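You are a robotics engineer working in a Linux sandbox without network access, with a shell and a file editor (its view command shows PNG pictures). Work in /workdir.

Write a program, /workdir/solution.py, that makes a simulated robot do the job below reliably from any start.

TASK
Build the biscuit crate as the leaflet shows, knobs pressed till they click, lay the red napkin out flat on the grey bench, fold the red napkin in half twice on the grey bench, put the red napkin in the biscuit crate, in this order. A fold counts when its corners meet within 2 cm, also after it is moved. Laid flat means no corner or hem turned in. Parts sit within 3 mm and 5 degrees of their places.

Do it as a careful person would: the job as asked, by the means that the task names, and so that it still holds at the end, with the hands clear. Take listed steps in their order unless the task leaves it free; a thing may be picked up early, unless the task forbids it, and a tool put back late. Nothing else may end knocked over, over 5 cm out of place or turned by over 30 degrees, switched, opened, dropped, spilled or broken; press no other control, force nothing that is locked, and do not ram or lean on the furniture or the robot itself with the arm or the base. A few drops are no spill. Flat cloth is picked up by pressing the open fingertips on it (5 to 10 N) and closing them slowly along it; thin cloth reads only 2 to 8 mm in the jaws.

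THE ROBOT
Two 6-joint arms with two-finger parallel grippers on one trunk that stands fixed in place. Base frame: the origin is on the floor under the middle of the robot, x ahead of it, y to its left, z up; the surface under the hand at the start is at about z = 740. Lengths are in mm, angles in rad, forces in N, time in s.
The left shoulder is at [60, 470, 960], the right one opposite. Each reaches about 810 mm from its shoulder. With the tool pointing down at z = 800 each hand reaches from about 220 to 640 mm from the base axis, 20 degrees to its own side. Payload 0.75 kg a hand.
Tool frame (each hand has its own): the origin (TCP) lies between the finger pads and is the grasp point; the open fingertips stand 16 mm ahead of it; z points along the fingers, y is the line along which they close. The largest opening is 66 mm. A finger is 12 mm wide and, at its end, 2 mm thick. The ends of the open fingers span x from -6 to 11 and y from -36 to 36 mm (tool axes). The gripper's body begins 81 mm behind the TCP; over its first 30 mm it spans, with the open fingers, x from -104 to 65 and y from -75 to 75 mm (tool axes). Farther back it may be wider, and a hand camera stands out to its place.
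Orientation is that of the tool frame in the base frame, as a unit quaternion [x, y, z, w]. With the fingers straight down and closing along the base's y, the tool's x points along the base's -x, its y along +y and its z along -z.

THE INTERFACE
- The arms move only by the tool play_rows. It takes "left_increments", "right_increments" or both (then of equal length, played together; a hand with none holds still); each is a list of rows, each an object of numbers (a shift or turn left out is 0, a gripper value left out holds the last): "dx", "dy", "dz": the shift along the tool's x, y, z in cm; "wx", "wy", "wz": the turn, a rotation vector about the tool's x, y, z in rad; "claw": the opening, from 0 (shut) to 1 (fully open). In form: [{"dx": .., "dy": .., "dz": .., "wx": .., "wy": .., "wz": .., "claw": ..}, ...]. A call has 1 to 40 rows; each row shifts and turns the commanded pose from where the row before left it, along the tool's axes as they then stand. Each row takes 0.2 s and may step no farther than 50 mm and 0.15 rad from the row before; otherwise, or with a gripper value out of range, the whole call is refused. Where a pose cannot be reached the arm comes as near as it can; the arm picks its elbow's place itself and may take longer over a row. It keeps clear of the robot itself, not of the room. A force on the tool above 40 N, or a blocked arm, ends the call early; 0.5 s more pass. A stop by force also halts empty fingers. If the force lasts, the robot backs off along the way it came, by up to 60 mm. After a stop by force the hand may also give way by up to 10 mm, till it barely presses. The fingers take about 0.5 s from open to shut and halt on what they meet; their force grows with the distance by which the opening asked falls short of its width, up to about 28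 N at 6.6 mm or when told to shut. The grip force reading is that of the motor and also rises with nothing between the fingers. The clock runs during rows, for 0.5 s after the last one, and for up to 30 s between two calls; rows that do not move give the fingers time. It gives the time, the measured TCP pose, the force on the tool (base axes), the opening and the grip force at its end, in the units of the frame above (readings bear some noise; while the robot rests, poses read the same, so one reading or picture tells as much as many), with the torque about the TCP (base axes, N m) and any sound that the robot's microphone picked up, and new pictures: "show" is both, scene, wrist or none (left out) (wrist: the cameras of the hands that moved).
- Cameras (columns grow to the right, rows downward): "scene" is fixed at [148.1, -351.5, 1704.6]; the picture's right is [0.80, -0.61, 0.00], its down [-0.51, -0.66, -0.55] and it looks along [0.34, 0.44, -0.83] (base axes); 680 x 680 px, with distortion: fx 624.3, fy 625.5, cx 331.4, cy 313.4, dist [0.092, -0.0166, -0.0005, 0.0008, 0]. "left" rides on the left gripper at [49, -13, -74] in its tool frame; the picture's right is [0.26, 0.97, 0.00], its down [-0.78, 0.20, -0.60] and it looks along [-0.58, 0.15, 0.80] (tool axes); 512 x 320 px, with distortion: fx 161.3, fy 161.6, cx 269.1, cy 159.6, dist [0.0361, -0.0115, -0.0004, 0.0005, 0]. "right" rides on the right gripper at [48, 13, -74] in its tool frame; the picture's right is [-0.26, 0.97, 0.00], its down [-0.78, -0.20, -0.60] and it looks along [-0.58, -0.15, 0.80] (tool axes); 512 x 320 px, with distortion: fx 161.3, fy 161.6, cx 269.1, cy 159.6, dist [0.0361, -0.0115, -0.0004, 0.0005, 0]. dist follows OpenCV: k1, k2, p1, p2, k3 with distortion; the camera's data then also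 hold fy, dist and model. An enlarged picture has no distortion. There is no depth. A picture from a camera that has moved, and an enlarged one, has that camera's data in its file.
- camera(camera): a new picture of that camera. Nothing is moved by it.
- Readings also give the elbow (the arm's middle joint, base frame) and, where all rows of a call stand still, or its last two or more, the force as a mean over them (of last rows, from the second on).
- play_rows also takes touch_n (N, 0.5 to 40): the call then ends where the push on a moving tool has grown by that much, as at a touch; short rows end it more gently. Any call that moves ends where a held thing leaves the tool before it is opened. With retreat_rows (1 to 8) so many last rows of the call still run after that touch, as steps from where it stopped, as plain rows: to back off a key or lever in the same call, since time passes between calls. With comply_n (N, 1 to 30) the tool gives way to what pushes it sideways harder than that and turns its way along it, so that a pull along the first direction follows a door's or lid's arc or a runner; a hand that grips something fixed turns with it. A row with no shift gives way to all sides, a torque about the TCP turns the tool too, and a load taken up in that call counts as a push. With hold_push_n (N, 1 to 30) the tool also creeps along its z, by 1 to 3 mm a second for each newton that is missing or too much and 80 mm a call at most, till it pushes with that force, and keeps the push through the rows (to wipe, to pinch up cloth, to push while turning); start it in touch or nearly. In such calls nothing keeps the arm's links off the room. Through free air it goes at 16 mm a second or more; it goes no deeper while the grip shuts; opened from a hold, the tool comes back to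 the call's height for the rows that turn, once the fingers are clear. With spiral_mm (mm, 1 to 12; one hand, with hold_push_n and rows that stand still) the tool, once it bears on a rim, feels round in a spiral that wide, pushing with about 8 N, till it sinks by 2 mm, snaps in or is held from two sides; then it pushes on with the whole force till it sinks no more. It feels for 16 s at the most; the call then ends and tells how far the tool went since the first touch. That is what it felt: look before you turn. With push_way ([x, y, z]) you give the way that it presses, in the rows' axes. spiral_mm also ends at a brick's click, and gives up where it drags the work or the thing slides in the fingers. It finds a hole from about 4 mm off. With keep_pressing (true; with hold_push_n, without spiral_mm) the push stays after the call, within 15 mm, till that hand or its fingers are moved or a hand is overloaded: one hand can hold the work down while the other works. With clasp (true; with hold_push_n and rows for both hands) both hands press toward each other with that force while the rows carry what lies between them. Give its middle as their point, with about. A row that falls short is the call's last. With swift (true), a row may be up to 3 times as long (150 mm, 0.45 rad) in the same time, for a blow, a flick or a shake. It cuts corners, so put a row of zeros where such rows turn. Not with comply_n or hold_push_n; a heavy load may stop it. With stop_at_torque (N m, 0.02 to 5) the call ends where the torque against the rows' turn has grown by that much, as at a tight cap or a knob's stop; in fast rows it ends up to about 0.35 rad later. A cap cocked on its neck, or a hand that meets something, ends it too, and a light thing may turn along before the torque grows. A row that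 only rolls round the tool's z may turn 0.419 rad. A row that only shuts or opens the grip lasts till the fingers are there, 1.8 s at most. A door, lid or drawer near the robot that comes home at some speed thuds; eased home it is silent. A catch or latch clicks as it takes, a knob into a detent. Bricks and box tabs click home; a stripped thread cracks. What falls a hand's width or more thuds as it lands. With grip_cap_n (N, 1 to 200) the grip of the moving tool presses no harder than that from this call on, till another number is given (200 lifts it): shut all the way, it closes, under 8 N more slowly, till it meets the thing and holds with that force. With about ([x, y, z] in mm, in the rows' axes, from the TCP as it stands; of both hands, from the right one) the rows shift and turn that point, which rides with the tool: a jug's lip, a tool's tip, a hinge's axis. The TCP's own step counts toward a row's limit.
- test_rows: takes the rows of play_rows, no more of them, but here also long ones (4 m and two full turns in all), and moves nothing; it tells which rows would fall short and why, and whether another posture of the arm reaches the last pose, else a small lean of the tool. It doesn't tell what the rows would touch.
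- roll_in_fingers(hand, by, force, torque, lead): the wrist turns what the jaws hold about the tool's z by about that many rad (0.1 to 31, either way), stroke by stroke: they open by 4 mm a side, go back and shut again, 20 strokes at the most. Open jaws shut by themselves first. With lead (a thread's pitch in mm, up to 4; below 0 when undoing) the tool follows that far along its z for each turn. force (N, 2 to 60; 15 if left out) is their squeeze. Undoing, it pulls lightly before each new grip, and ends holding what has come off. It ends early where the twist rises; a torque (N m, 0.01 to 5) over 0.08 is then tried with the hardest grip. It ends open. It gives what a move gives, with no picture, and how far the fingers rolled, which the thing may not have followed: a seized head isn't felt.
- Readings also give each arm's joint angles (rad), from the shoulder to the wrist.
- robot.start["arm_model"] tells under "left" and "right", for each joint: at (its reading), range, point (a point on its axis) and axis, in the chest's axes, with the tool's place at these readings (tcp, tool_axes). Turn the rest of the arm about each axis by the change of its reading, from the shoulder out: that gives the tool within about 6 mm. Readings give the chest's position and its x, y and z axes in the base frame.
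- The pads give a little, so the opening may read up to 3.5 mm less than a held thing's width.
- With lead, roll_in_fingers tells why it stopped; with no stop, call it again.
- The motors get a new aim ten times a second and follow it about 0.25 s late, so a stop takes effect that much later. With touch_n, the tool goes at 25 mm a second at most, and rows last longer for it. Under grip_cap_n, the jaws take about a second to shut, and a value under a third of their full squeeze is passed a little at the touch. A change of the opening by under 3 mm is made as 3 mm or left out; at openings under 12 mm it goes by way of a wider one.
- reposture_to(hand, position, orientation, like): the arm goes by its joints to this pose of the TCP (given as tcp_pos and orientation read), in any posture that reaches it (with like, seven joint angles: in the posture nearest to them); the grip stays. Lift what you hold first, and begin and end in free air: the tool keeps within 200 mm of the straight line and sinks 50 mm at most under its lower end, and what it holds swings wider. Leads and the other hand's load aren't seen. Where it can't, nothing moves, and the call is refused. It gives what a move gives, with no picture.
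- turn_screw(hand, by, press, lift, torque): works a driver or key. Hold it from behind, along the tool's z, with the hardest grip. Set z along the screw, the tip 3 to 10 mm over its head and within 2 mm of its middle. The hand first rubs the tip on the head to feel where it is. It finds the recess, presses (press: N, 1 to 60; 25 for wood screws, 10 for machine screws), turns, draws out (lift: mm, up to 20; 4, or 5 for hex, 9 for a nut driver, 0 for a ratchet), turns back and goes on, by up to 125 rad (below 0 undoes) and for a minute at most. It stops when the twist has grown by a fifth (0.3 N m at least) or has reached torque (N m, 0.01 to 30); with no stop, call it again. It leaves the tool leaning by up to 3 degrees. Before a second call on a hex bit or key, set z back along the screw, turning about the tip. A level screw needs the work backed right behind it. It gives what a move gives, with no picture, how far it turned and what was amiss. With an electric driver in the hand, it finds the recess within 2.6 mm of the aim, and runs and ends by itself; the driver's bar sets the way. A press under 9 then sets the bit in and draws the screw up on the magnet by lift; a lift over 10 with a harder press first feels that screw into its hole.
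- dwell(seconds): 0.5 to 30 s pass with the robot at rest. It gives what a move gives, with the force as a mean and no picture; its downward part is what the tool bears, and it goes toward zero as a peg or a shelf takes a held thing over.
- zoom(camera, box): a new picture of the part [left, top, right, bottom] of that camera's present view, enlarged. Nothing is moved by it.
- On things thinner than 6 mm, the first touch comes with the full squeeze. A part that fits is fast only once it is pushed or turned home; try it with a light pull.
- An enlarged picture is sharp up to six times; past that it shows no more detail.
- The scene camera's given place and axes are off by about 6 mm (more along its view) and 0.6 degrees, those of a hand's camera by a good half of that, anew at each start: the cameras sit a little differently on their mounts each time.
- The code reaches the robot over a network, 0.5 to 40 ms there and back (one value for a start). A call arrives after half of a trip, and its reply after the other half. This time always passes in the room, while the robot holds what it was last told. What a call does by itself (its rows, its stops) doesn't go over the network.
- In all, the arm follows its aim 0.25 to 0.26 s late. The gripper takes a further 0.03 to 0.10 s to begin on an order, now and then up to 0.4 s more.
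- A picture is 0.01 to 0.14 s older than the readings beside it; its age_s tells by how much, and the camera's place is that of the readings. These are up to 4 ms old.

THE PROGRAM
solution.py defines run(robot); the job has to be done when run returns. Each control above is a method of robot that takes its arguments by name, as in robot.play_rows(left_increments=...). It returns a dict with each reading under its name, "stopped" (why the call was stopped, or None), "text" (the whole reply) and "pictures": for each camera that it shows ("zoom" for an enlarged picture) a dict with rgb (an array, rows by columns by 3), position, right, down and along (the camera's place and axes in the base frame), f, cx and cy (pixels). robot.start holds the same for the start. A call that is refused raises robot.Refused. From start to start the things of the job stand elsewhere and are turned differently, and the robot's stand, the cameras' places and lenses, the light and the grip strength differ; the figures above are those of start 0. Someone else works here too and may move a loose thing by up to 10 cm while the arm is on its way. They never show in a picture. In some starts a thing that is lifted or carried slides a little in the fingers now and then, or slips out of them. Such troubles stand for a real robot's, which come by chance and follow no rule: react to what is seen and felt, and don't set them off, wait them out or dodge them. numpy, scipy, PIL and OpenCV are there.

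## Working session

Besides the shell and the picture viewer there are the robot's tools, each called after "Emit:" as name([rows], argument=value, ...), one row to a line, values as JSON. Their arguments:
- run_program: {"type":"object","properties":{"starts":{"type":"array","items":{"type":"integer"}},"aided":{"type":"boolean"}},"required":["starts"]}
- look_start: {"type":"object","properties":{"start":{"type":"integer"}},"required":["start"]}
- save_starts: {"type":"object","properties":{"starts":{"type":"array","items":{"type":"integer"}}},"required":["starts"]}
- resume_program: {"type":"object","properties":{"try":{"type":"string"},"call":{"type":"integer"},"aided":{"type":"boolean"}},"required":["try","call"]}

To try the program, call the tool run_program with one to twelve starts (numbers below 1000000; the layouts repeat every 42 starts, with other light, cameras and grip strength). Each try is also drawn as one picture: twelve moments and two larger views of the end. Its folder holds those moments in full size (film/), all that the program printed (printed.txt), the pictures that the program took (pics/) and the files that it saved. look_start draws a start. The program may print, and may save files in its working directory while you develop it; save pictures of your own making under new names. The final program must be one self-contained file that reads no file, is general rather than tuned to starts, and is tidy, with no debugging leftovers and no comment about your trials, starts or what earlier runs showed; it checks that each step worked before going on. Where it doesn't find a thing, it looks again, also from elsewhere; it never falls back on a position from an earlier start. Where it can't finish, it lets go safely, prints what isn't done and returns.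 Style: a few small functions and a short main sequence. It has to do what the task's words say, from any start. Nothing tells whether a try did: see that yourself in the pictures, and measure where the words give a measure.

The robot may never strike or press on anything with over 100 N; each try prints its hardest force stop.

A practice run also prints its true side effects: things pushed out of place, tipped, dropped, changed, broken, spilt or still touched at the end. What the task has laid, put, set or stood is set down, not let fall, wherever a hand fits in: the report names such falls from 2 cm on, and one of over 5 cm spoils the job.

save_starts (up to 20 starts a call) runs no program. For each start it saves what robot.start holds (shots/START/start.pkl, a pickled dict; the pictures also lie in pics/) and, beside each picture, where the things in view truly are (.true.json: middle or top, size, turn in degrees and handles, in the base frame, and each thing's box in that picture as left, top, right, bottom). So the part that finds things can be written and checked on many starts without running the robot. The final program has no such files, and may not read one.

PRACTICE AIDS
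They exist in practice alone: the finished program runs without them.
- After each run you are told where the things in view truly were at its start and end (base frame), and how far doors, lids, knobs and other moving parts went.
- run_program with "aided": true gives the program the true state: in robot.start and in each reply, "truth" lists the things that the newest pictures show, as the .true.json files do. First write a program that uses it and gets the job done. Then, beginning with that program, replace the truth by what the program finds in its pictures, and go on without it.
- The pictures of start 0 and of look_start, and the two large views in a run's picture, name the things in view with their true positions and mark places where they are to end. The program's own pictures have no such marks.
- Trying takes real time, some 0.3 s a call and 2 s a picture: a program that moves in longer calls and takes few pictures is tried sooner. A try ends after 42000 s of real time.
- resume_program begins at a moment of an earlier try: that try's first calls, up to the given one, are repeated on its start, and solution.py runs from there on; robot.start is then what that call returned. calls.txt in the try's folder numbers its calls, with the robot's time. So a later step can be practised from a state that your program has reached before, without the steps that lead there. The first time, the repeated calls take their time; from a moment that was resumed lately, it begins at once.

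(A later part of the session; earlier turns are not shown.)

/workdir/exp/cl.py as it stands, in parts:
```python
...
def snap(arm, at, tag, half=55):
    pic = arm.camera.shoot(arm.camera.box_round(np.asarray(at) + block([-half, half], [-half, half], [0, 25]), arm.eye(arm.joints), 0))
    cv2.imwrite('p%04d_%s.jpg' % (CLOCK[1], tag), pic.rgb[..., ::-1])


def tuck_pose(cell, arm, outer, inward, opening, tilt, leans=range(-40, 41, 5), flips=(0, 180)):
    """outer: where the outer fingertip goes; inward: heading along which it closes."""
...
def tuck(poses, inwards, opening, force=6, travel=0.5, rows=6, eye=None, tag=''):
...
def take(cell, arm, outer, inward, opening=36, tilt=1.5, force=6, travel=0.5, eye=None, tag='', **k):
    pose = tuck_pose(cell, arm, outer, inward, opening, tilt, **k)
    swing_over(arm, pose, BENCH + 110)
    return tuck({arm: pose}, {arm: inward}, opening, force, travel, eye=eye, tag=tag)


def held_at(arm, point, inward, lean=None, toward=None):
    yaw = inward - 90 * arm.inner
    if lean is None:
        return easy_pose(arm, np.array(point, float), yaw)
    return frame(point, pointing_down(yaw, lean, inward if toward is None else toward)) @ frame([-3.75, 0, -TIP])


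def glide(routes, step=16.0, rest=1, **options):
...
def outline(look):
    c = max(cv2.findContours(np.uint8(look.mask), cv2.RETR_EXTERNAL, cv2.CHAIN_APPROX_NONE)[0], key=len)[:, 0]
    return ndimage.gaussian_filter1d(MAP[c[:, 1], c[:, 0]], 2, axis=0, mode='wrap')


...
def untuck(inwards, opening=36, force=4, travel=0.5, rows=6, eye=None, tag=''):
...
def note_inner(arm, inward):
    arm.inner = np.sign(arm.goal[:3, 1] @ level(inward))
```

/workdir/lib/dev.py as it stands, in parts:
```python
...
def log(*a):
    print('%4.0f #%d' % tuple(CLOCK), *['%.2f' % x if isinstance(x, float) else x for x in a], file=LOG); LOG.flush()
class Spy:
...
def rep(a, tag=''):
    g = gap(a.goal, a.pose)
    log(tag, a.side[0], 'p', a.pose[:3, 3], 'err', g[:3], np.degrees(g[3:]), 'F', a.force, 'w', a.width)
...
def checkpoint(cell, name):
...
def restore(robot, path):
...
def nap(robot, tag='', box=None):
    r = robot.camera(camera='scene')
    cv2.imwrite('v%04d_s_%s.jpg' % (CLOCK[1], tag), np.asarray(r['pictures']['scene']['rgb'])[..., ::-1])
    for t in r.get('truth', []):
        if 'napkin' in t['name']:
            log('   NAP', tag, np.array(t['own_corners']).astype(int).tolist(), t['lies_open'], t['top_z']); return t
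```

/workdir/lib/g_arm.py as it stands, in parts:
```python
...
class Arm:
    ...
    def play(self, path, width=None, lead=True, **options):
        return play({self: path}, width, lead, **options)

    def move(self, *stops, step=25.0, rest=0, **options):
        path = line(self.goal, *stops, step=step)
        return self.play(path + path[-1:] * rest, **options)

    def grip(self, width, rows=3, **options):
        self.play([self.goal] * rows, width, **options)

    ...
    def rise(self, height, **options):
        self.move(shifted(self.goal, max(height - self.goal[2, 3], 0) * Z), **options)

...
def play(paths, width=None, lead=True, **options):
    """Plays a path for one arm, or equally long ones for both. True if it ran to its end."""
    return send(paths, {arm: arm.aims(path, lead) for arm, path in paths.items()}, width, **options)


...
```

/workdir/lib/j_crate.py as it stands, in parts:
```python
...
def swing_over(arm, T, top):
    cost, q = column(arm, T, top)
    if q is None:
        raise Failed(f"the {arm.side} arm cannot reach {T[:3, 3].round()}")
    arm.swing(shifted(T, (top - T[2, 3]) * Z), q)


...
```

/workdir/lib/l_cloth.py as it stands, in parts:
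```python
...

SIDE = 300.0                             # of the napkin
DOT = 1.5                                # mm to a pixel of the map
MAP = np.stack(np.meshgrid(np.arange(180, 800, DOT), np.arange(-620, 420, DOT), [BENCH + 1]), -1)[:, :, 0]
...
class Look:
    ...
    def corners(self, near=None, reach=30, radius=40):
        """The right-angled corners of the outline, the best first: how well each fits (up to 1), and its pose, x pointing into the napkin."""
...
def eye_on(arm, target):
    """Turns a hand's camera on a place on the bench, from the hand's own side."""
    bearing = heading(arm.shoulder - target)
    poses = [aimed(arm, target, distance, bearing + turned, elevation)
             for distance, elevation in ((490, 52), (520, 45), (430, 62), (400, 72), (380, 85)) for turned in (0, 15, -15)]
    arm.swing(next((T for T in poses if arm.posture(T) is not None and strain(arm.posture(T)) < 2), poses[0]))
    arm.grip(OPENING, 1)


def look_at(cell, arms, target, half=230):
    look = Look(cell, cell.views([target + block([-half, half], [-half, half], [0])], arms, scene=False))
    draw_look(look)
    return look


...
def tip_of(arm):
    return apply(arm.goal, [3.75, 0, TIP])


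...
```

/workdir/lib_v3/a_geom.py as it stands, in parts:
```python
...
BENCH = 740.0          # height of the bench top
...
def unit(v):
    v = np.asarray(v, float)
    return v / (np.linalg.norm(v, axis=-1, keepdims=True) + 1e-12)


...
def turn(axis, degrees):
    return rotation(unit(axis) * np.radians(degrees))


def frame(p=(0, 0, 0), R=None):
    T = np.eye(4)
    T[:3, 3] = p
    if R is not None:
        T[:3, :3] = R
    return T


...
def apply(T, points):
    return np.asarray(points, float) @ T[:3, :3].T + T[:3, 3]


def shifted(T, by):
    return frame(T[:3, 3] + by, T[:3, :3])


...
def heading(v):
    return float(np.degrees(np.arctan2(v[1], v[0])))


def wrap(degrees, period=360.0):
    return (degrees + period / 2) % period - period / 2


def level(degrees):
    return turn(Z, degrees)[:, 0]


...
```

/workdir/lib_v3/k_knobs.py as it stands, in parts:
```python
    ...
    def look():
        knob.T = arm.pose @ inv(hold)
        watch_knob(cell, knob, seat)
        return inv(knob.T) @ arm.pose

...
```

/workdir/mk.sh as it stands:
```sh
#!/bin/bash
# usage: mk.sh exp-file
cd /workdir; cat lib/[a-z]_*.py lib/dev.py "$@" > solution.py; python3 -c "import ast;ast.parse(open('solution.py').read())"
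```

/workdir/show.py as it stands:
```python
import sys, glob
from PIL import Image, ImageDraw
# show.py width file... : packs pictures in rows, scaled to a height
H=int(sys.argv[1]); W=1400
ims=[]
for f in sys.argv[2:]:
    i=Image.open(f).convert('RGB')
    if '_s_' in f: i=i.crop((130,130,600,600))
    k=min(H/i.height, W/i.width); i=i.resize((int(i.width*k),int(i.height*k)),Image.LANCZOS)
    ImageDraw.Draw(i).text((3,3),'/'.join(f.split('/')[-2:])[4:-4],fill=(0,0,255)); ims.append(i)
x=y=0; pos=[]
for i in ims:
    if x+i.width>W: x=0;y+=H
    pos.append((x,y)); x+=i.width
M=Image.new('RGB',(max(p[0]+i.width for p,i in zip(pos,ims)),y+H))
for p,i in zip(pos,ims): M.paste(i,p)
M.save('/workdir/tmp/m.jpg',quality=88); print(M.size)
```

View /workdir/tmp/m.jpg

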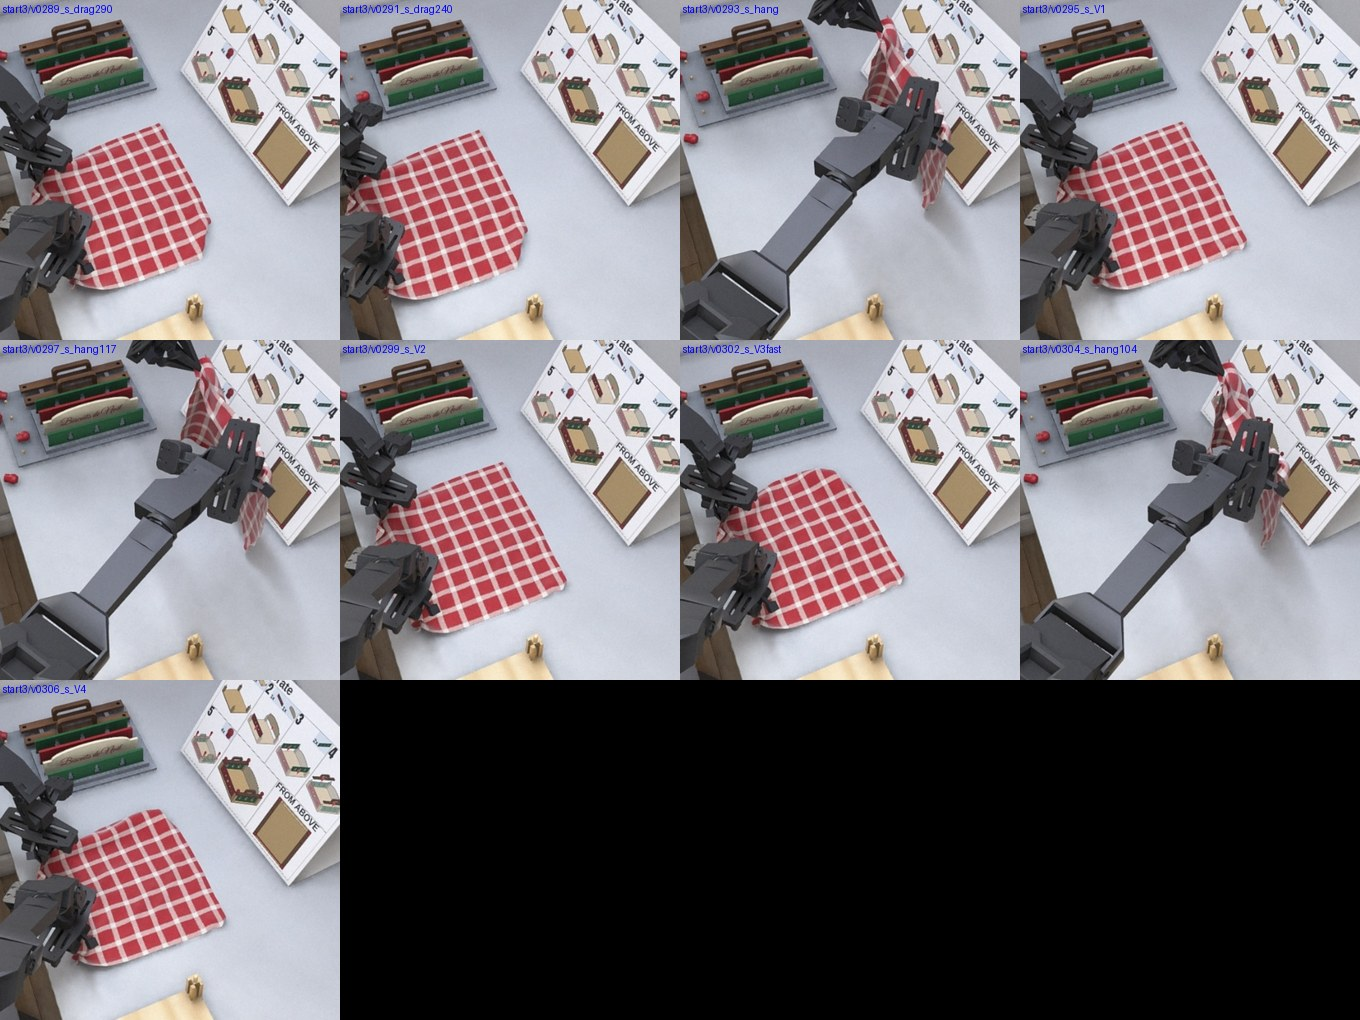

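```bash
cd /workdir; cat >> exp/cl.py <<'EOF'


def box_corners(look):
    """far left, far right, near right, near left; x pointing in"""
    pts = cv2.boxPoints(cv2.minAreaRect(np.float32(look.points[:, :2])))
    pts = np.c_[pts, np.full(4, BENCH + 1)]
    mid = pts.mean(0)
    pts = pts[[np.argmax((pts - mid) @ level(a)) for a in (45, -45, -135, 135)]]
    return [frame(p, turn(Z, heading(unit(pts[i - 1] - p) + unit(pts[(i + 1) % 4] - p)))) for i, p in enumerate(pts)]


def refine(look, C, reach=25):
    near = [(s, T) for s, T in look.corners(C[:3, 3], reach) if np.linalg.norm(T[:3, 3] - C[:3, 3]) < reach and abs(wrap(heading(T[:, 0]) - heading(C[:, 0]))) < 30]
    log('  refine', C[:2, 3], heading(C[:, 0]), [(round(s, 2), T[:2, 3], heading(T[:, 0])) for s, T in near[:1]])
    return near[0][1] if near else C


def take_two(cell, corners, opening=36, edge=14, force=8, **k):
    poses, inwards = {}, {}
    for arm, C in corners.items():
        swing_over(arm, tuck_pose(cell, arm, apply(C, [edge, 0, 0]), heading(C[:, 0]), opening, 0), BENCH + 110); arm.grip(66, 2)
    for arm, C in corners.items():
        C = refine(look_at(cell, [arm], C[:3, 3], 90), C)
        inwards[arm] = heading(C[:, 0])
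        flip = 0 if arm.goal[:3, 1] @ C[:3, 0] > 0 else 180
        poses[arm] = tuck_pose(cell, arm, apply(C, [edge, 0, 0]), inwards[arm], opening, 0, flips=[flip])
    ok = tuck(poses, inwards, opening, force, 0, **k)
    for arm in corners: note_inner(arm, inwards[arm])
    return ok
EOF
cat > exp/n6.py <<'EOF'


def run(robot):
    robot = Spy(robot)
    cell = restore(robot, '/workdir/runs/023_start3/sq.pkl'); L, R = cell.arms
    def h(x, z, y=117, c=0, **k): return {L: [held_at(L, [x, c + y, BENCH + z], -45, **k)], R: [held_at(R, [x, c - y, BENCH + z], 45, **k)]}
    def path(*stops, **k):
        stops = [h(*s) for s in stops]
        glide({a: [s[a][0] for s in stops] for a in (L, R)}, **k)
    path((330, 150), (480, 320), (630, 315), step=25)
    path((590, 270), (500, 210), (400, 120), (345, 50), rest=0); glide(h(318, 8, lean=0), step=8); nap(robot, 'V2')
    untuck({L: -45, R: 45}, travel=0.75)
    target = np.array([430, 0, BENCH])
    eye_on(R, target); eye_on(L, target)
    looks = {a: look_at(cell, [a], target) for a in (L, R)}
    nap(robot, 'flat')
    checkpoint(cell, 'flat')
    cs = {a: box_corners(looks[a]) for a in (L, R)}
    far = {L: refine(looks[L], cs[L][0]), R: refine(looks[R], cs[R][1])}
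    near = {L: refine(looks[L], cs[L][3]), R: refine(looks[R], cs[R][2])}
    if not take_two(cell, far): return
    nap(robot, 'pinched')
    routes = {}
    for a in (L, R):
        p0, p1 = apply(far[a], [52, 0, 0]), apply(near[a], [52, 0, 0])
        s = np.linalg.norm(p1 - p0) / 2
        i0 = heading(far[a][:, 0]); i1 = heading(near[a][:, 0]) + 180
        routes[a] = [held_at(a, p0 + (p1 - p0) * k + z * s * Z, i0 + wrap(i1 - i0) * k) for k, z in ((0.08, 0.35), (0.25, 0.72), (0.5, 0.92), (0.75, 0.72), (0.93, 0.35), (1, 0.12))]
    glide(routes, step=10); nap(robot, 'over'); rep(L); rep(R)
    checkpoint(cell, 'over')
    snap(L, tip_of(L), 'L_over'); snap(R, tip_of(R), 'R_over')
    play({a: [a.goal] * 5 for a in (L, R)}, 50); nap(robot, 'opened')
    snap(L, tip_of(L), 'L_open'); snap(R, tip_of(R), 'R_open')
    play({a: [shifted(a.goal, -k * 30 * near[a][:3, 0] + k * 60 * Z) for k in np.linspace(0.1, 1, 10)] for a in (L, R)})
    for a in (L, R): a.rise(860)
    eye_on(R, target); eye_on(L, target)
    look_at(cell, [L, R], target)
    nap(robot, 'fold1')
    checkpoint(cell, 'fold1')
EOF
./mk.sh exp/cl.py exp/n6.py
```

```text
(no output)
```

Emit:
resume_program(try="023_start3", call=287, aided=true)

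```text
start 3: the program ran to its end; ended at 454 s after 62 calls; force stops 0; side effects: none; picture: runs/025_start3/film.png
truly, at the start (base frame, mm): crate base middle [493.0, 64.0, 779.0], turned -78.0 degrees; green fir side middle [475.0, 405.0, 773.0], turned 0.0 degrees; red star side middle [475.0, 370.0, 773.0], turned 0.0 degrees; cream arched side middle [475.0, 335.0, 784.0], turned 0.0 degrees; green fir side middle [475.0, 300.0, 773.0], turned 0.0 degrees; handle rail middle [475.0, 486.0, 781.0], turned 0.0 degrees; handle rail middle [475.0, 443.0, 781.0], turned 0.0 degrees; red corner knob middle [303.0, 489.0, 759.0], turned -78.0 degrees; red corner knob middle [277.0, 421.0, 752.0], turned 149.0 degrees; red corner knob middle [320.0, 347.0, 759.0], turned -102.0 degrees; red corner knob middle [268.0, 248.0, 750.0], turned -119.0 degrees; red napkin middle [428.0, -245.0, 756.0], its own corners [[388.0, -284.0, 741.0], [329.0, -239.0, 754.0], [415.0, -145.0, 741.0], [532.0, -329.0, 741.0]], 35% lying open; grey bench top [645.0, 30.0, 740.0], turned 90.0 degrees; biscuit crate top [493.0, 64.0, 749.0], turned -78.0 degrees; crate parts board middle [450.0, 390.0, 750.0], turned -90.0 degrees
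truly, at the end (base frame, mm): crate base middle [366.0, -367.0, 779.0], turned -87.0 degrees; green fir side middle [475.0, 405.0, 773.0], turned 0.0 degrees; red star side middle [475.0, 370.0, 773.0], turned 0.0 degrees; cream arched side middle [475.0, 335.0, 784.0], turned 0.0 degrees; green fir side middle [475.0, 300.0, 773.0], turned 0.0 degrees; handle rail middle [475.0, 486.0, 781.0], turned 0.0 degrees; handle rail middle [475.0, 443.0, 781.0], turned 0.0 degrees; red corner knob middle [303.0, 489.0, 759.0], turned -78.0 degrees; red corner knob middle [277.0, 421.0, 752.0], turned 149.0 degrees; red corner knob middle [320.0, 347.0, 759.0], turned -102.0 degrees; red corner knob middle [268.0, 248.0, 750.0], turned -119.0 degrees; red napkin middle [335.0, -2.0, 744.0], its own corners [[279.0, 149.0, 748.0], [344.0, -141.0, 752.0], [289.0, -147.0, 741.0], [284.0, 163.0, 741.0]], 41% lying open; grey bench top [645.0, 30.0, 740.0], turned 90.0 degrees; crate parts board middle [450.0, 390.0, 750.0], turned -90.0 degrees
```

```bash
cd /workdir; d=$(ls -d runs/* | tail -1); cat $d/log.txt; cat $d/printed.txt | tail; python3 show.py 230 $(ls $d/[pv]0*.jpg | sort -t/ -k3.2)
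```

```text
 373 #291    NAP V2 [[563, 174, 741], [608, -125, 744], [307, -132, 741], [305, 130, 741]] 0.87 766.00
 379 #296  down l p [320.2 117.9 758.3] err [-0.5 -1.7 -0. ] [-0.3 -0.4 -0.1] F [ 1.7 -2.   8.5] w 1.90
 381 #298  down r p [ 314.9 -113.4  756.2] err [-0.5  0.9 -0.1] [ 0.2 -0.2 -0.1] F [ 0.7  0.5 11.3] w 1.50
 383 #299  open l p [302.6 135.8 758.1] err [ 1.  -2.9 -0.2] [-0.7 -0.6  0. ] F [ 6.6 -8.7  8. ] w 35.70
 383 #299  open r p [ 299.3 -129.6  755.8] err [ 3.   3.8 -0.5] [ 0.7 -0.5 -0.2] F [ 8.2  8.3 11.1] w 36.80
 394 #309    NAP flat [[566, 173, 741], [605, -130, 746], [309, -162, 741], [271, 163, 741]] 0.94 767.00
 394 #309 CHECKPOINT flat
 394 #309   refine [594.5 196.3] -129.34 [(0.78, array([594. , 173.5]), -130.00000000023002)]
 394 #309   refine [ 616.8 -146.8] 137.86 [(0.83, array([ 606. , -135.5]), 134.999999999865)]
 394 #309   refine [265.8 163.7] -39.34 []
 394 #309   refine [ 286.6 -163.3] 47.86 []
 394 #309 tuck left 1.19 [585.  162.8 741. ] -130.00 [ 0.3 -0.2 -0.9] [-0.7  0.6 -0.3]
 398 #311 tuck right 2.06 [ 596.1 -125.6  741. ] 135.00 [ 0.3  0.3 -0.9] [-0.6 -0.6 -0.4]
 401 #314   refine [594.  173.5] -130.00 [(0.84, array([592.5, 169. ]), -145.00000000021504)]
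 401 #314 tuck left 1.16 [581. 161. 741.] -145.00 [ 0.2 -0.3 -0.9] [-0.5  0.8 -0.3]
 401 #315   refine [ 606.  -135.5] 135.00 [(0.79, array([ 606., -137.]), 134.999999999865)]
 401 #315 tuck right 2.03 [ 596.1 -127.1  741. ] 135.00 [ 0.3  0.3 -0.9] [-0.6 -0.6 -0.4]
 409 #319  touch l p [568.8 147.6 757.8] err [ 1.8 -0.3  2.8] [-0.1 -0.1  0.1] F [-11.1   6.3   5. ] w 36.00
 412 #321  press l p [568.7 147.7 757.6] err [ 1.8 -0.2 -0.2] [-0.4 -0.1  0.6] F [ 2.5 -2.  13.3] w 35.90
 412 #321  touch r p [ 584.8 -112.8  758.2] err [1.5 0.2 3. ] [ 0.3 -0.2  0. ] F [-8.7 -4.9  5.6] w 35.90
 416 #323  press r p [ 585.2 -112.8  757.9] err [ 1.9  0.1 -0.4] [ 0.3 -0.4 -0.1] F [ 5.9  3.2 13.2] w 36.00
 419 #324    STOP play_rows stopped in row 5 (right hand): the held thing left the tool; the commanded pose is now the measured one
 428 #327  shut l p [568.  144.4 757.7] err [ 0.8 -0.7  0.2] [-0.  -0.2  0. ] F [-6.4  3.3 14.7] w 1.90
 428 #327  shut r p [ 584.1 -111.3  758. ] err [ 0.2  0.  -0.3] [ 0.  -0.1  0.1] F [-5.4 -2.6 16.4] w 1.90
 434 #330  up l p [565.4 145.3 773.6] err [-1.9  0.2 -3.9] [ 0.4  0.3 -0.1] F [12.4 -8.  -5.4] w 1.90
 434 #330  up r p [ 583.4 -111.   775.2] err [-0.5  0.3 -3.2] [-0.2  0.4  0.1] F [ 3.3  3.  -6.6] w 1.90
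 434 #331    NAP pinched [[548, 167, 765], [594, -120, 755], [306, -160, 746], [282, 163, 741]] 0.89 786.00
 442 #333    NAP over [[327, 141, 773], [330, -106, 760], [288, -146, 741], [284, 164, 741]] 0.36 788.00
 442 #333  l p [303.3 118.1 776.2] err [-0.3 -9.8  4. ] [-1.6 -0.7  0.1] F [  3.3 -12.9   4.7] w 1.90
 442 #333  r p [ 315.8 -112.3  774.5] err [-2.9  9.9  2.6] [ 1.4 -0.6 -0. ] F [ 1.7 12.7  3.6] w 1.90
 442 #333 CHECKPOINT over
 444 #337    NAP opened [[320, 137, 749], [345, -141, 754], [288, -147, 740], [283, 162, 741]] 0.39 768.00
 454 #349    NAP fold1 [[279, 149, 748], [344, -141, 752], [289, -147, 741], [284, 163, 741]] 0.41 763.00
 454 #349 CHECKPOINT fold1
(1380, 920)
```

View /workdir/tmp/m.jpg

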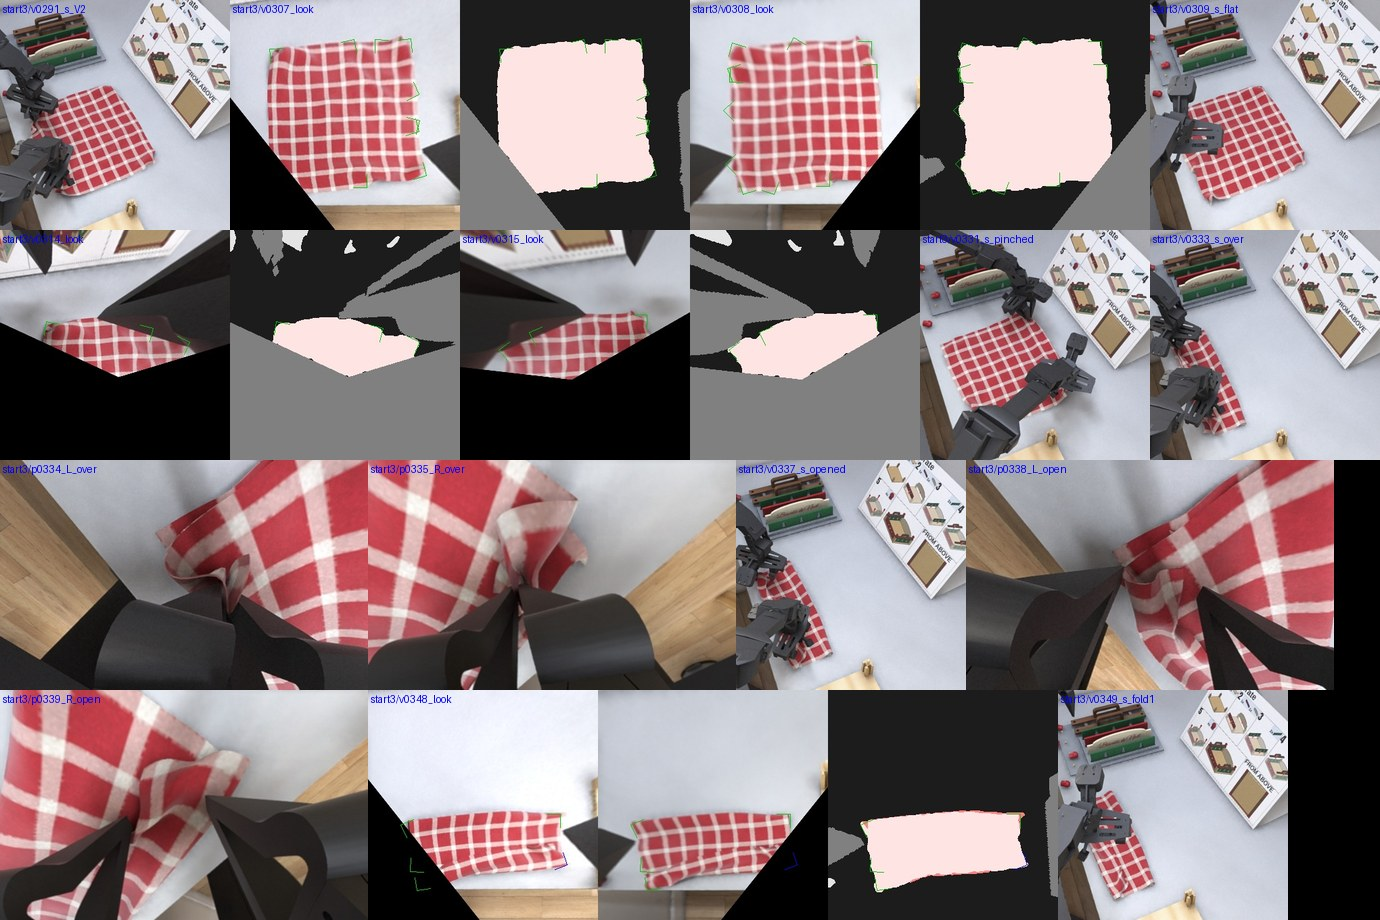

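```bash
cd /workdir; cat > exp/n7.py <<'EOF'


def run(robot):
    robot = Spy(robot)
    cell = restore(robot, '/workdir/runs/023_start3/sq.pkl'); L, R = cell.arms
    def h(x, z, inward=45, y=117, c=0, **k): return {L: [held_at(L, [x, c + y, BENCH + z], -inward, **k)], R: [held_at(R, [x, c - y, BENCH + z], inward, **k)]}
    def path(*stops, **k):
        stops = [h(*s) for s in stops]
        glide({a: [s[a][0] for s in stops] for a in (L, R)}, **k)
    def good(tag):
        C = np.array(nap(robot, tag)['own_corners'])
        sides = np.linalg.norm(C - np.roll(C, -1, 0), axis=1)
        log('      sides', sides)
        return sides[0] > 308 and min(sides[1], sides[3]) > 290
    for n, (i0, i1, i2) in enumerate([(45, 45, 45), (0, 0, 20), (20, 20, 30), (65, 65, 55)] * 2 + [(0, 0, 20), (20, 20, 30), (45, 45, 45)]):
        path((330, 150, 30), (480, 330, i0), (650, 320, i0), step=25, rest=4)
        if n < 4: nap(robot, 'hang%d' % i0)
        path((640, 285, i0), (560, 255, i1), (470, 205, i1), (380, 115, i2), (330, 50, 45), step=12, rest=0); glide(h(308, 10, lean=0), step=8)
        if good('lay%d' % i0) and n >= 7: break
    untuck({L: -45, R: 45}, travel=0.5)
    target = np.array([430, 0, BENCH])
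    eye_on(R, target); eye_on(L, target)
    look_at(cell, [L, R], target)
    good('flat')
    checkpoint(cell, 'flat')
EOF
./mk.sh exp/cl.py exp/n7.py
```

```text
(no output)
```

Emit:
resume_program(try="023_start3", call=287, aided=true)

```text
start 3: the program ran to its end; ended at 512 s after 54 calls; force stops 0; side effects: none; picture: runs/026_start3/film.png
truly, at the start (base frame, mm): crate base middle [493.0, 64.0, 779.0], turned -78.0 degrees; green fir side middle [475.0, 405.0, 773.0], turned 0.0 degrees; red star side middle [475.0, 370.0, 773.0], turned 0.0 degrees; cream arched side middle [475.0, 335.0, 784.0], turned 0.0 degrees; green fir side middle [475.0, 300.0, 773.0], turned 0.0 degrees; handle rail middle [475.0, 486.0, 781.0], turned 0.0 degrees; handle rail middle [475.0, 443.0, 781.0], turned 0.0 degrees; red corner knob middle [303.0, 489.0, 759.0], turned -78.0 degrees; red corner knob middle [277.0, 421.0, 752.0], turned 149.0 degrees; red corner knob middle [320.0, 347.0, 759.0], turned -102.0 degrees; red corner knob middle [268.0, 248.0, 750.0], turned -119.0 degrees; red napkin middle [428.0, -245.0, 756.0], its own corners [[388.0, -284.0, 741.0], [329.0, -239.0, 754.0], [415.0, -145.0, 741.0], [532.0, -329.0, 741.0]], 35% lying open; grey bench top [645.0, 30.0, 740.0], turned 90.0 degrees; biscuit crate top [493.0, 64.0, 749.0], turned -78.0 degrees; crate parts board middle [450.0, 390.0, 750.0], turned -90.0 degrees
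truly, at the end (base frame, mm): crate base middle [366.0, -367.0, 779.0], turned -87.0 degrees; green fir side middle [475.0, 405.0, 773.0], turned 0.0 degrees; red star side middle [475.0, 370.0, 773.0], turned 0.0 degrees; cream arched side middle [475.0, 335.0, 784.0], turned 0.0 degrees; green fir side middle [475.0, 300.0, 773.0], turned 0.0 degrees; handle rail middle [475.0, 486.0, 781.0], turned 0.0 degrees; handle rail middle [475.0, 443.0, 781.0], turned 0.0 degrees; red corner knob middle [303.0, 489.0, 759.0], turned -78.0 degrees; red corner knob middle [277.0, 421.0, 752.0], turned 149.0 degrees; red corner knob middle [320.0, 347.0, 759.0], turned -102.0 degrees; red corner knob middle [268.0, 248.0, 750.0], turned -119.0 degrees; red napkin middle [433.0, 13.0, 742.0], its own corners [[588.0, 191.0, 742.0], [595.0, -132.0, 753.0], [304.0, -156.0, 741.0], [267.0, 156.0, 741.0]], 95% lying open; grey bench top [645.0, 30.0, 740.0], turned 90.0 degrees; crate parts board middle [450.0, 390.0, 750.0], turned -90.0 degrees
```

```bash
cd /workdir; d=$(ls -d runs/* | tail -1); cat $d/log.txt; cat $d/printed.txt | tail; python3 show.py 270 $(ls $d/[pv]0*.jpg | sort -t/ -k3.2)
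```

```text
 366 #289    NAP hang45 [[624, 181, 823], [654, -105, 781], [651, -121, 1037], [649, 117, 1043]] 0.14 1079.00
 376 #292    NAP lay45 [[572, 171, 744], [598, -133, 753], [300, -135, 747], [296, 130, 741]] 0.90 771.00
 376 #292       sides [305.2 298.1 265.1 279. ]
 382 #294    NAP hang0 [[652, 203, 802], [644, -116, 770], [645, -116, 1035], [645, 103, 1046]] 0.12 1086.00
 392 #297    NAP lay0 [[585, 198, 742], [593, -124, 754], [300, -132, 740], [296, 129, 741]] 0.89 768.00
 392 #297       sides [322.3 293.4 261.  297.1]
 398 #299    NAP hang20 [[651, 202, 802], [647, -117, 770], [649, -119, 1032], [648, 108, 1044]] 0.12 1081.00
 409 #302    NAP lay20 [[588, 194, 742], [595, -128, 754], [301, -136, 741], [296, 130, 741]] 0.89 768.00
 409 #302       sides [322.3 294.4 266.  298.9]
 415 #304    NAP hang65 [[696, 201, 820], [648, -114, 777], [649, -120, 1038], [654, 120, 1044]] 0.12 1081.00
 425 #307    NAP lay65 [[588, 193, 742], [597, -129, 754], [299, -136, 741], [296, 129, 741]] 0.90 767.00
 425 #307       sides [322.3 298.4 265.  298.9]
 441 #311    NAP lay45 [[590, 193, 742], [597, -130, 754], [298, -136, 741], [295, 128, 741]] 0.90 768.00
 441 #311       sides [323.3 299.3 264.  302.1]
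 458 #315    NAP lay0 [[583, 200, 742], [594, -123, 754], [301, -138, 741], [296, 129, 741]] 0.89 768.00
 458 #315       sides [323.4 293.7 267.  295.7]
 474 #319    NAP lay20 [[586, 197, 742], [595, -126, 754], [300, -139, 741], [296, 129, 741]] 0.90 769.00
 474 #319       sides [323.3 295.6 268.  297.9]
 490 #323    NAP lay65 [[589, 192, 742], [596, -131, 753], [303, -144, 741], [295, 128, 741]] 0.90 769.00
 490 #323       sides [323.3 293.5 272.1 300.9]
 497 #328  down l p [309.7 117.8 758.9] err [-0.9 -1.9 -0.1] [-0.5 -0.3  0.1] F [ 2.3 -3.2  5.8] w 1.90
 499 #330  down r p [ 305.  -113.9  756.5] err [-0.3  0.4 -0.1] [ 0.3 -0.6 -0. ] F [-1.6 -2.  14.5] w 1.50
 501 #331  open l p [298.4 129.7 758. ] err [ 0.5 -2.7 -1. ] [-0.2 -0.3  0.3] F [ 4.9 -5.8  4.6] w 35.10
 501 #331  open r p [ 296.1 -124.1  755.9] err [ 3.4  3.  -0.6] [ 0.3 -0.7 -0.1] F [ 8.3  9.7 12.5] w 35.50
 511 #341    NAP flat [[588, 191, 742], [595, -132, 753], [304, -156, 741], [267, 156, 741]] 0.95 756.00
 511 #341       sides [323.3 292.2 314.2 322.9]
 511 #341 CHECKPOINT flat
(1350, 1080)
```

View /workdir/tmp/m.jpg

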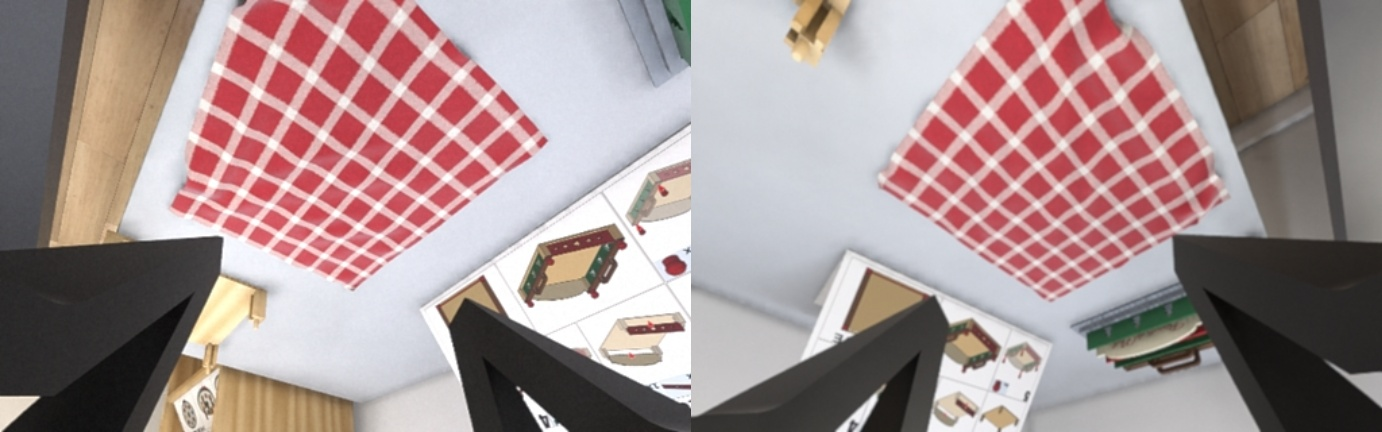

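```bash
cd /workdir; python3 - <<'EOF'
import json,glob
for s in range(0,45,4):
    for f in glob.glob(f'shots/{s}/pics/*scene*.true.json'):
        d=json.load(open(f)); d=d if isinstance(d,list) else d.get('things',d)
        for t in d:
            if 'napkin' in t['name']:
                print(s,{k:v for k,v in t.items() if k not in('box','name')})
EOF
python3 - <<'EOF'
import pickle,cv2,numpy as np
v=pickle.load(open('/workdir/runs/026_start3/v0340_look.pkl','rb'))
cv2.imwrite('/workdir/tmp/m.jpg',np.hstack([cv2.resize(x['rgb'],None,fx=1.35,fy=1.35) for x in v])[...,::-1]); print(v[0]['rgb'].shape)
EOF
```

```text
0 {'centre': [483.0, -229.0, 757.0], 'corners': [[393.0, -285.0, 749.0], [572.0, -304.0, 741.0], [598.0, -208.0, 741.0], [464.0, -126.0, 741.0]], 'top_z': 796.0, 'own_corners': [[441.0, -255.0, 740.0], [388.0, -229.0, 757.0], [434.0, -199.0, 771.0], [572.0, -304.0, 741.0]], 'lies_open': 0.25}
4 {'centre': [483.0, -229.0, 757.0], 'corners': [[393.0, -285.0, 749.0], [572.0, -304.0, 741.0], [598.0, -208.0, 741.0], [464.0, -126.0, 741.0]], 'top_z': 796.0, 'own_corners': [[441.0, -255.0, 740.0], [388.0, -229.0, 757.0], [434.0, -199.0, 771.0], [572.0, -304.0, 741.0]], 'lies_open': 0.25}
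8 {'centre': [412.0, -228.0, 756.0], 'corners': [[311.0, -275.0, 757.0], [509.0, -326.0, 741.0], [544.0, -169.0, 754.0], [420.0, -91.0, 741.0]], 'top_z': 799.0, 'own_corners': [[368.0, -260.0, 741.0], [331.0, -180.0, 741.0], [420.0, -91.0, 741.0], [509.0, -326.0, 741.0]], 'lies_open': 0.34}
12 {'centre': [432.0, -273.0, 758.0], 'corners': [[323.0, -288.0, 741.0], [509.0, -367.0, 741.0], [562.0, -284.0, 746.0], [414.0, -179.0, 749.0]], 'top_z': 796.0, 'own_corners': [[386.0, -296.0, 741.0], [393.0, -211.0, 791.0], [382.0, -202.0, 776.0], [509.0, -367.0, 741.0]], 'lies_open': 0.25}
16 {'centre': [443.0, -265.0, 761.0], 'corners': [[332.0, -296.0, 755.0], [426.0, -341.0, 752.0], [563.0, -260.0, 750.0], [444.0, -144.0, 759.0]], 'top_z': 806.0, 'own_corners': [[398.0, -285.0, 741.0], [368.0, -265.0, 769.0], [448.0, -151.0, 741.0], [533.0, -303.0, 741.0]], 'lies_open': 0.29}
20 {'centre': [483.0, -229.0, 757.0], 'corners': [[394.0, -285.0, 749.0], [572.0, -304.0, 741.0], [598.0, -208.0, 741.0], [464.0, -126.0, 741.0]], 'top_z': 796.0, 'own_corners': [[442.0, -255.0, 740.0], [388.0, -229.0, 757.0], [435.0, -199.0, 771.0], [572.0, -304.0, 741.0]], 'lies_open': 0.25}
24 {'centre': [420.0, -233.0, 757.0], 'corners': [[333.0, -288.0, 745.0], [501.0, -326.0, 742.0], [524.0, -144.0, 767.0], [413.0, -91.0, 741.0]], 'top_z': 807.0, 'own_corners': [[384.0, -259.0, 741.0], [335.0, -205.0, 750.0], [413.0, -91.0, 741.0], [501.0, -326.0, 742.0]], 'lies_open': 0.32}
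28 {'centre': [483.0, -229.0, 757.0], 'corners': [[394.0, -285.0, 749.0], [572.0, -304.0, 741.0], [598.0, -208.0, 741.0], [464.0, -126.0, 741.0]], 'top_z': 796.0, 'own_corners': [[442.0, -255.0, 740.0], [388.0, -229.0, 757.0], [435.0, -199.0, 771.0], [572.0, -304.0, 741.0]], 'lies_open': 0.25}
32 {'centre': [422.0, -213.0, 757.0], 'corners': [[310.0, -246.0, 741.0], [509.0, -332.0, 741.0], [553.0, -181.0, 742.0], [436.0, -98.0, 748.0]], 'top_z': 792.0, 'own_corners': [[355.0, -265.0, 741.0], [327.0, -173.0, 745.0], [432.0, -129.0, 741.0], [509.0, -332.0, 741.0]], 'lies_open': 0.34}
36 {'centre': [435.0, -219.0, 757.0], 'corners': [[349.0, -290.0, 756.0], [533.0, -303.0, 741.0], [559.0, -160.0, 753.0], [419.0, -88.0, 753.0]], 'top_z': 807.0, 'own_corners': [[403.0, -262.0, 741.0], [344.0, -197.0, 741.0], [428.0, -112.0, 741.0], [533.0, -303.0, 741.0]], 'lies_open': 0.34}
40 {'centre': [410.0, -219.0, 757.0], 'corners': [[412.0, -102.0, 752.0], [316.0, -271.0, 760.0], [535.0, -296.0, 750.0], [528.0, -144.0, 753.0]], 'top_z': 796.0, 'own_corners': [[370.0, -245.0, 741.0], [328.0, -189.0, 744.0], [424.0, -93.0, 757.0], [524.0, -291.0, 741.0]], 'lies_open': 0.34}
44 {'centre': [483.0, -229.0, 757.0], 'corners': [[393.0, -285.0, 749.0], [572.0, -304.0, 741.0], [598.0, -208.0, 741.0], [464.0, -126.0, 741.0]], 'top_z': 796.0, 'own_corners': [[441.0, -255.0, 740.0], [388.0, -229.0, 757.0], [434.0, -199.0, 771.0], [572.0, -304.0, 741.0]], 'lies_open': 0.25}
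(320, 512, 3)
```

View /workdir/tmp/m.jpg

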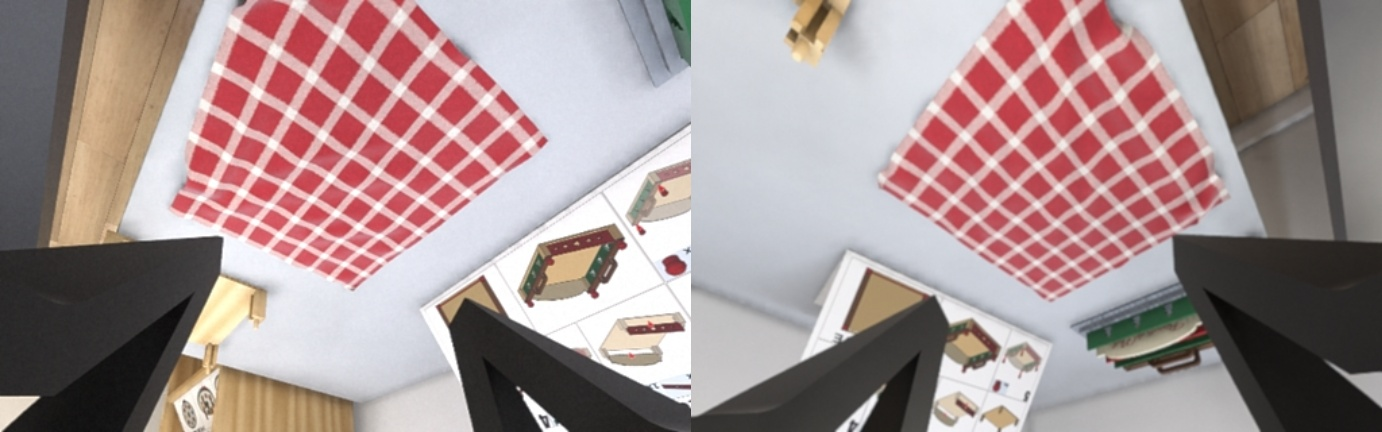

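```bash
cd /workdir; sed -i 's/^SIDE = 300.0 /SIDE = 320.0 /' lib/l_cloth.py; sed -i 's/for distance, elevation in ((490, 52), (520, 45), (430, 62), (400, 72), (380, 85)) for turned in (0, 15, -15)\]/for distance, elevation in ((520, 52), (490, 52), (520, 45), (430, 62), (400, 72), (380, 85)) for turned in (0, 15, -15)]/' lib/l_cloth.py
cat >> exp/cl.py <<'EOF'


def quad(look):
    """Corners by lines fitted to the four sides: far left, far right, near right, near left."""
    pts = outline(look)
    seen = ndimage.minimum_filter(np.abs(look.sign) > 0, 7) | (ndimage.maximum_filter(look.sign < 0, 7))
    ij = np.round((pts[:, :2] - MAP[0, 0, :2]) / DOT).astype(int)
    pts = pts[ndimage.maximum_filter(look.sign < 0, 7)[ij[:, 1], ij[:, 0]]][:, :2]
    C = np.array([c[:2, 3] for c in box_corners(look)])
    for reach in (30, 15, 8):
        lines = []
        for a, b in zip(C, np.roll(C, -1, 0)):
            d = unit(b - a); n = np.array([-d[1], d[0]])
            s, t = (pts - a) @ d, (pts - a) @ n
            use = (np.abs(t) < reach) & (s > 10) & (s < np.linalg.norm(b - a) - 10)
            vx, vy, x, y = cv2.fitLine(np.float32(pts[use]), cv2.DIST_L1, 0, 0.01, 0.01).ravel()
            lines.append(np.cross([x, y, 1], [x + vx, y + vy, 1]))
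        C = np.array([np.cross(lines[i - 1], lines[i]) for i in range(4)]); C = C[:, :2] / C[:, 2:]
    log('  quad', C.ravel(), np.linalg.norm(C - np.roll(C, -1, 0), axis=1))
    return np.c_[C, np.full(4, BENCH + 1)]


def gaps(robot, tag):
    C = np.array(nap(robot, tag)['own_corners'])
    log('      gaps', [round(float(np.linalg.norm(C[i] - C[j]))) for i, j in ((0, 1), (0, 2), (0, 3), (1, 2), (1, 3), (2, 3))])
EOF
cat > exp/n8.py <<'EOF'


def run(robot):
    robot = Spy(robot)
    cell = restore(robot, '/workdir/runs/026_start3/flat.pkl'); L, R = cell.arms
    target = np.array([430, 0, BENCH])
    Q = {a: quad(look_at(cell, [a], target)) for a in (L, R)}
    mids = {L: (Q[L][0] + Q[L][3]) / 2, R: (Q[R][1] + Q[R][2]) / 2}
    across = unit(mids[L] - mids[R]); inward = heading(across) - 90
    mids = {L: mids[L] - 14 * across, R: mids[R] + 14 * across}
    poses = {a: tuck_pose(cell, a, mids[a] - 19 * level(inward), inward, 36, 0) for a in (L, R)}
    for a in (L, R): swing_over(a, poses[a], BENCH + 110)
    if not tuck(poses, {L: inward, R: inward}, 36, 8, 0): return
    for a in (L, R): note_inner(a, inward)
    half = np.linalg.norm(mids[L] - mids[R]) / 2 + 1
    def h(x, z, **k): return {L: [held_at(L, [x, half, BENCH + z], 0, **k)], R: [held_at(R, [x, -half, BENCH + z], 0, **k)]}
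    def path(*stops, **k):
        stops = [h(*s) for s in stops]
        glide({a: [s[a][0] for s in stops] for a in (L, R)}, **k)
    path((470, 90), (560, 190), step=12, rest=4); gaps(robot, 'hang')
    checkpoint(cell, 'hang')
    path((545, 150), (470, 120), (390, 80), (330, 35), step=10, rest=0); glide(h(305, 8, lean=0), step=8); gaps(robot, 'laid')
    play({a: [a.goal] * 4 for a in (L, R)}, 30)
    play({a: [shifted(a.goal, k * np.array([-35, 0, 20])) for k in np.linspace(0.15, 1, 7)] for a in (L, R)})
    play({a: [shifted(a.goal, k * 100 * Z) for k in np.linspace(0.2, 1, 5)] for a in (L, R)})
    target = np.array([380, 0, BENCH])
    eye_on(R, target); eye_on(L, target)
    Q = quad(look_at(cell, [L, R], target))
    gaps(robot, 'fold1')
    checkpoint(cell, 'fold1')
    mid = Q.mean(0); inward = heading(Q[0] + Q[3] - Q[1] - Q[2])
    if not take(cell, R, mid - 26 * level(inward), inward, 50, 0, 8, 0, eye=L, tag='f2'): return
    note_inner(R, inward)
    g = lambda y, z, **k: held_at(R, [380, y, BENCH + z], 90, **k)
    glide({R: [g(30, 90), g(90, 190)]}, step=12, rest=4); gaps(robot, 'hang2'); snap(L, [380, 90, BENCH + 90], 'hang2', 130)
    glide({R: [g(75, 150), g(0, 118), g(-80, 78), g(-135, 35), g(-160, 10, lean=0)]}, step=10); gaps(robot, 'laid2'); snap(L, [380, -90, BENCH], 'laid2', 100)
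    checkpoint(cell, 'laid2')
    R.grip(44, 4); R.move(shifted(R.goal, [0, -35, 20]), step=6); R.rise(860)
    eye_on(R, target)
    look_at(cell, [L, R], target); gaps(robot, 'fold2')
    checkpoint(cell, 'fold2')
EOF
./mk.sh exp/cl.py exp/n8.py
```

```text
(no output)
```

Emit:
resume_program(try="026_start3", call=341, aided=true)

```text
start 3: the program ran to its end; ended at 544 s after 19 calls; force stops 0; side effects: napkin is still touched; picture: runs/027_start3/film.png
truly, at the start (base frame, mm): crate base middle [493.0, 64.0, 779.0], turned -78.0 degrees; green fir side middle [475.0, 405.0, 773.0], turned 0.0 degrees; red star side middle [475.0, 370.0, 773.0], turned 0.0 degrees; cream arched side middle [475.0, 335.0, 784.0], turned 0.0 degrees; green fir side middle [475.0, 300.0, 773.0], turned 0.0 degrees; handle rail middle [475.0, 486.0, 781.0], turned 0.0 degrees; handle rail middle [475.0, 443.0, 781.0], turned 0.0 degrees; red corner knob middle [303.0, 489.0, 759.0], turned -78.0 degrees; red corner knob middle [277.0, 421.0, 752.0], turned 149.0 degrees; red corner knob middle [320.0, 347.0, 759.0], turned -102.0 degrees; red corner knob middle [268.0, 248.0, 750.0], turned -119.0 degrees; red napkin middle [428.0, -245.0, 756.0], its own corners [[388.0, -284.0, 741.0], [329.0, -239.0, 754.0], [415.0, -145.0, 741.0], [532.0, -329.0, 741.0]], 35% lying open; grey bench top [645.0, 30.0, 740.0], turned 90.0 degrees; biscuit crate top [493.0, 64.0, 749.0], turned -78.0 degrees; crate parts board middle [450.0, 390.0, 750.0], turned -90.0 degrees
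truly, at the end (base frame, mm): crate base middle [366.0, -367.0, 779.0], turned -87.0 degrees; green fir side middle [475.0, 405.0, 773.0], turned 0.0 degrees; red star side middle [475.0, 370.0, 773.0], turned 0.0 degrees; cream arched side middle [475.0, 335.0, 784.0], turned 0.0 degrees; green fir side middle [475.0, 300.0, 773.0], turned 0.0 degrees; handle rail middle [475.0, 486.0, 781.0], turned 0.0 degrees; handle rail middle [475.0, 443.0, 781.0], turned 0.0 degrees; red corner knob middle [303.0, 489.0, 759.0], turned -78.0 degrees; red corner knob middle [277.0, 421.0, 752.0], turned 149.0 degrees; red corner knob middle [320.0, 347.0, 759.0], turned -102.0 degrees; red corner knob middle [268.0, 248.0, 750.0], turned -119.0 degrees; red napkin middle [431.0, 5.0, 744.0], its own corners [[592.0, 169.0, 743.0], [552.0, -154.0, 752.0], [302.0, -158.0, 741.0], [279.0, 163.0, 741.0]], 87% lying open; grey bench top [645.0, 30.0, 740.0], turned 90.0 degrees; crate parts board middle [450.0, 390.0, 750.0], turned -90.0 degrees; biscuit crate leaflet middle [806.0, 117.0, 873.0], turned -82.0 degrees
```

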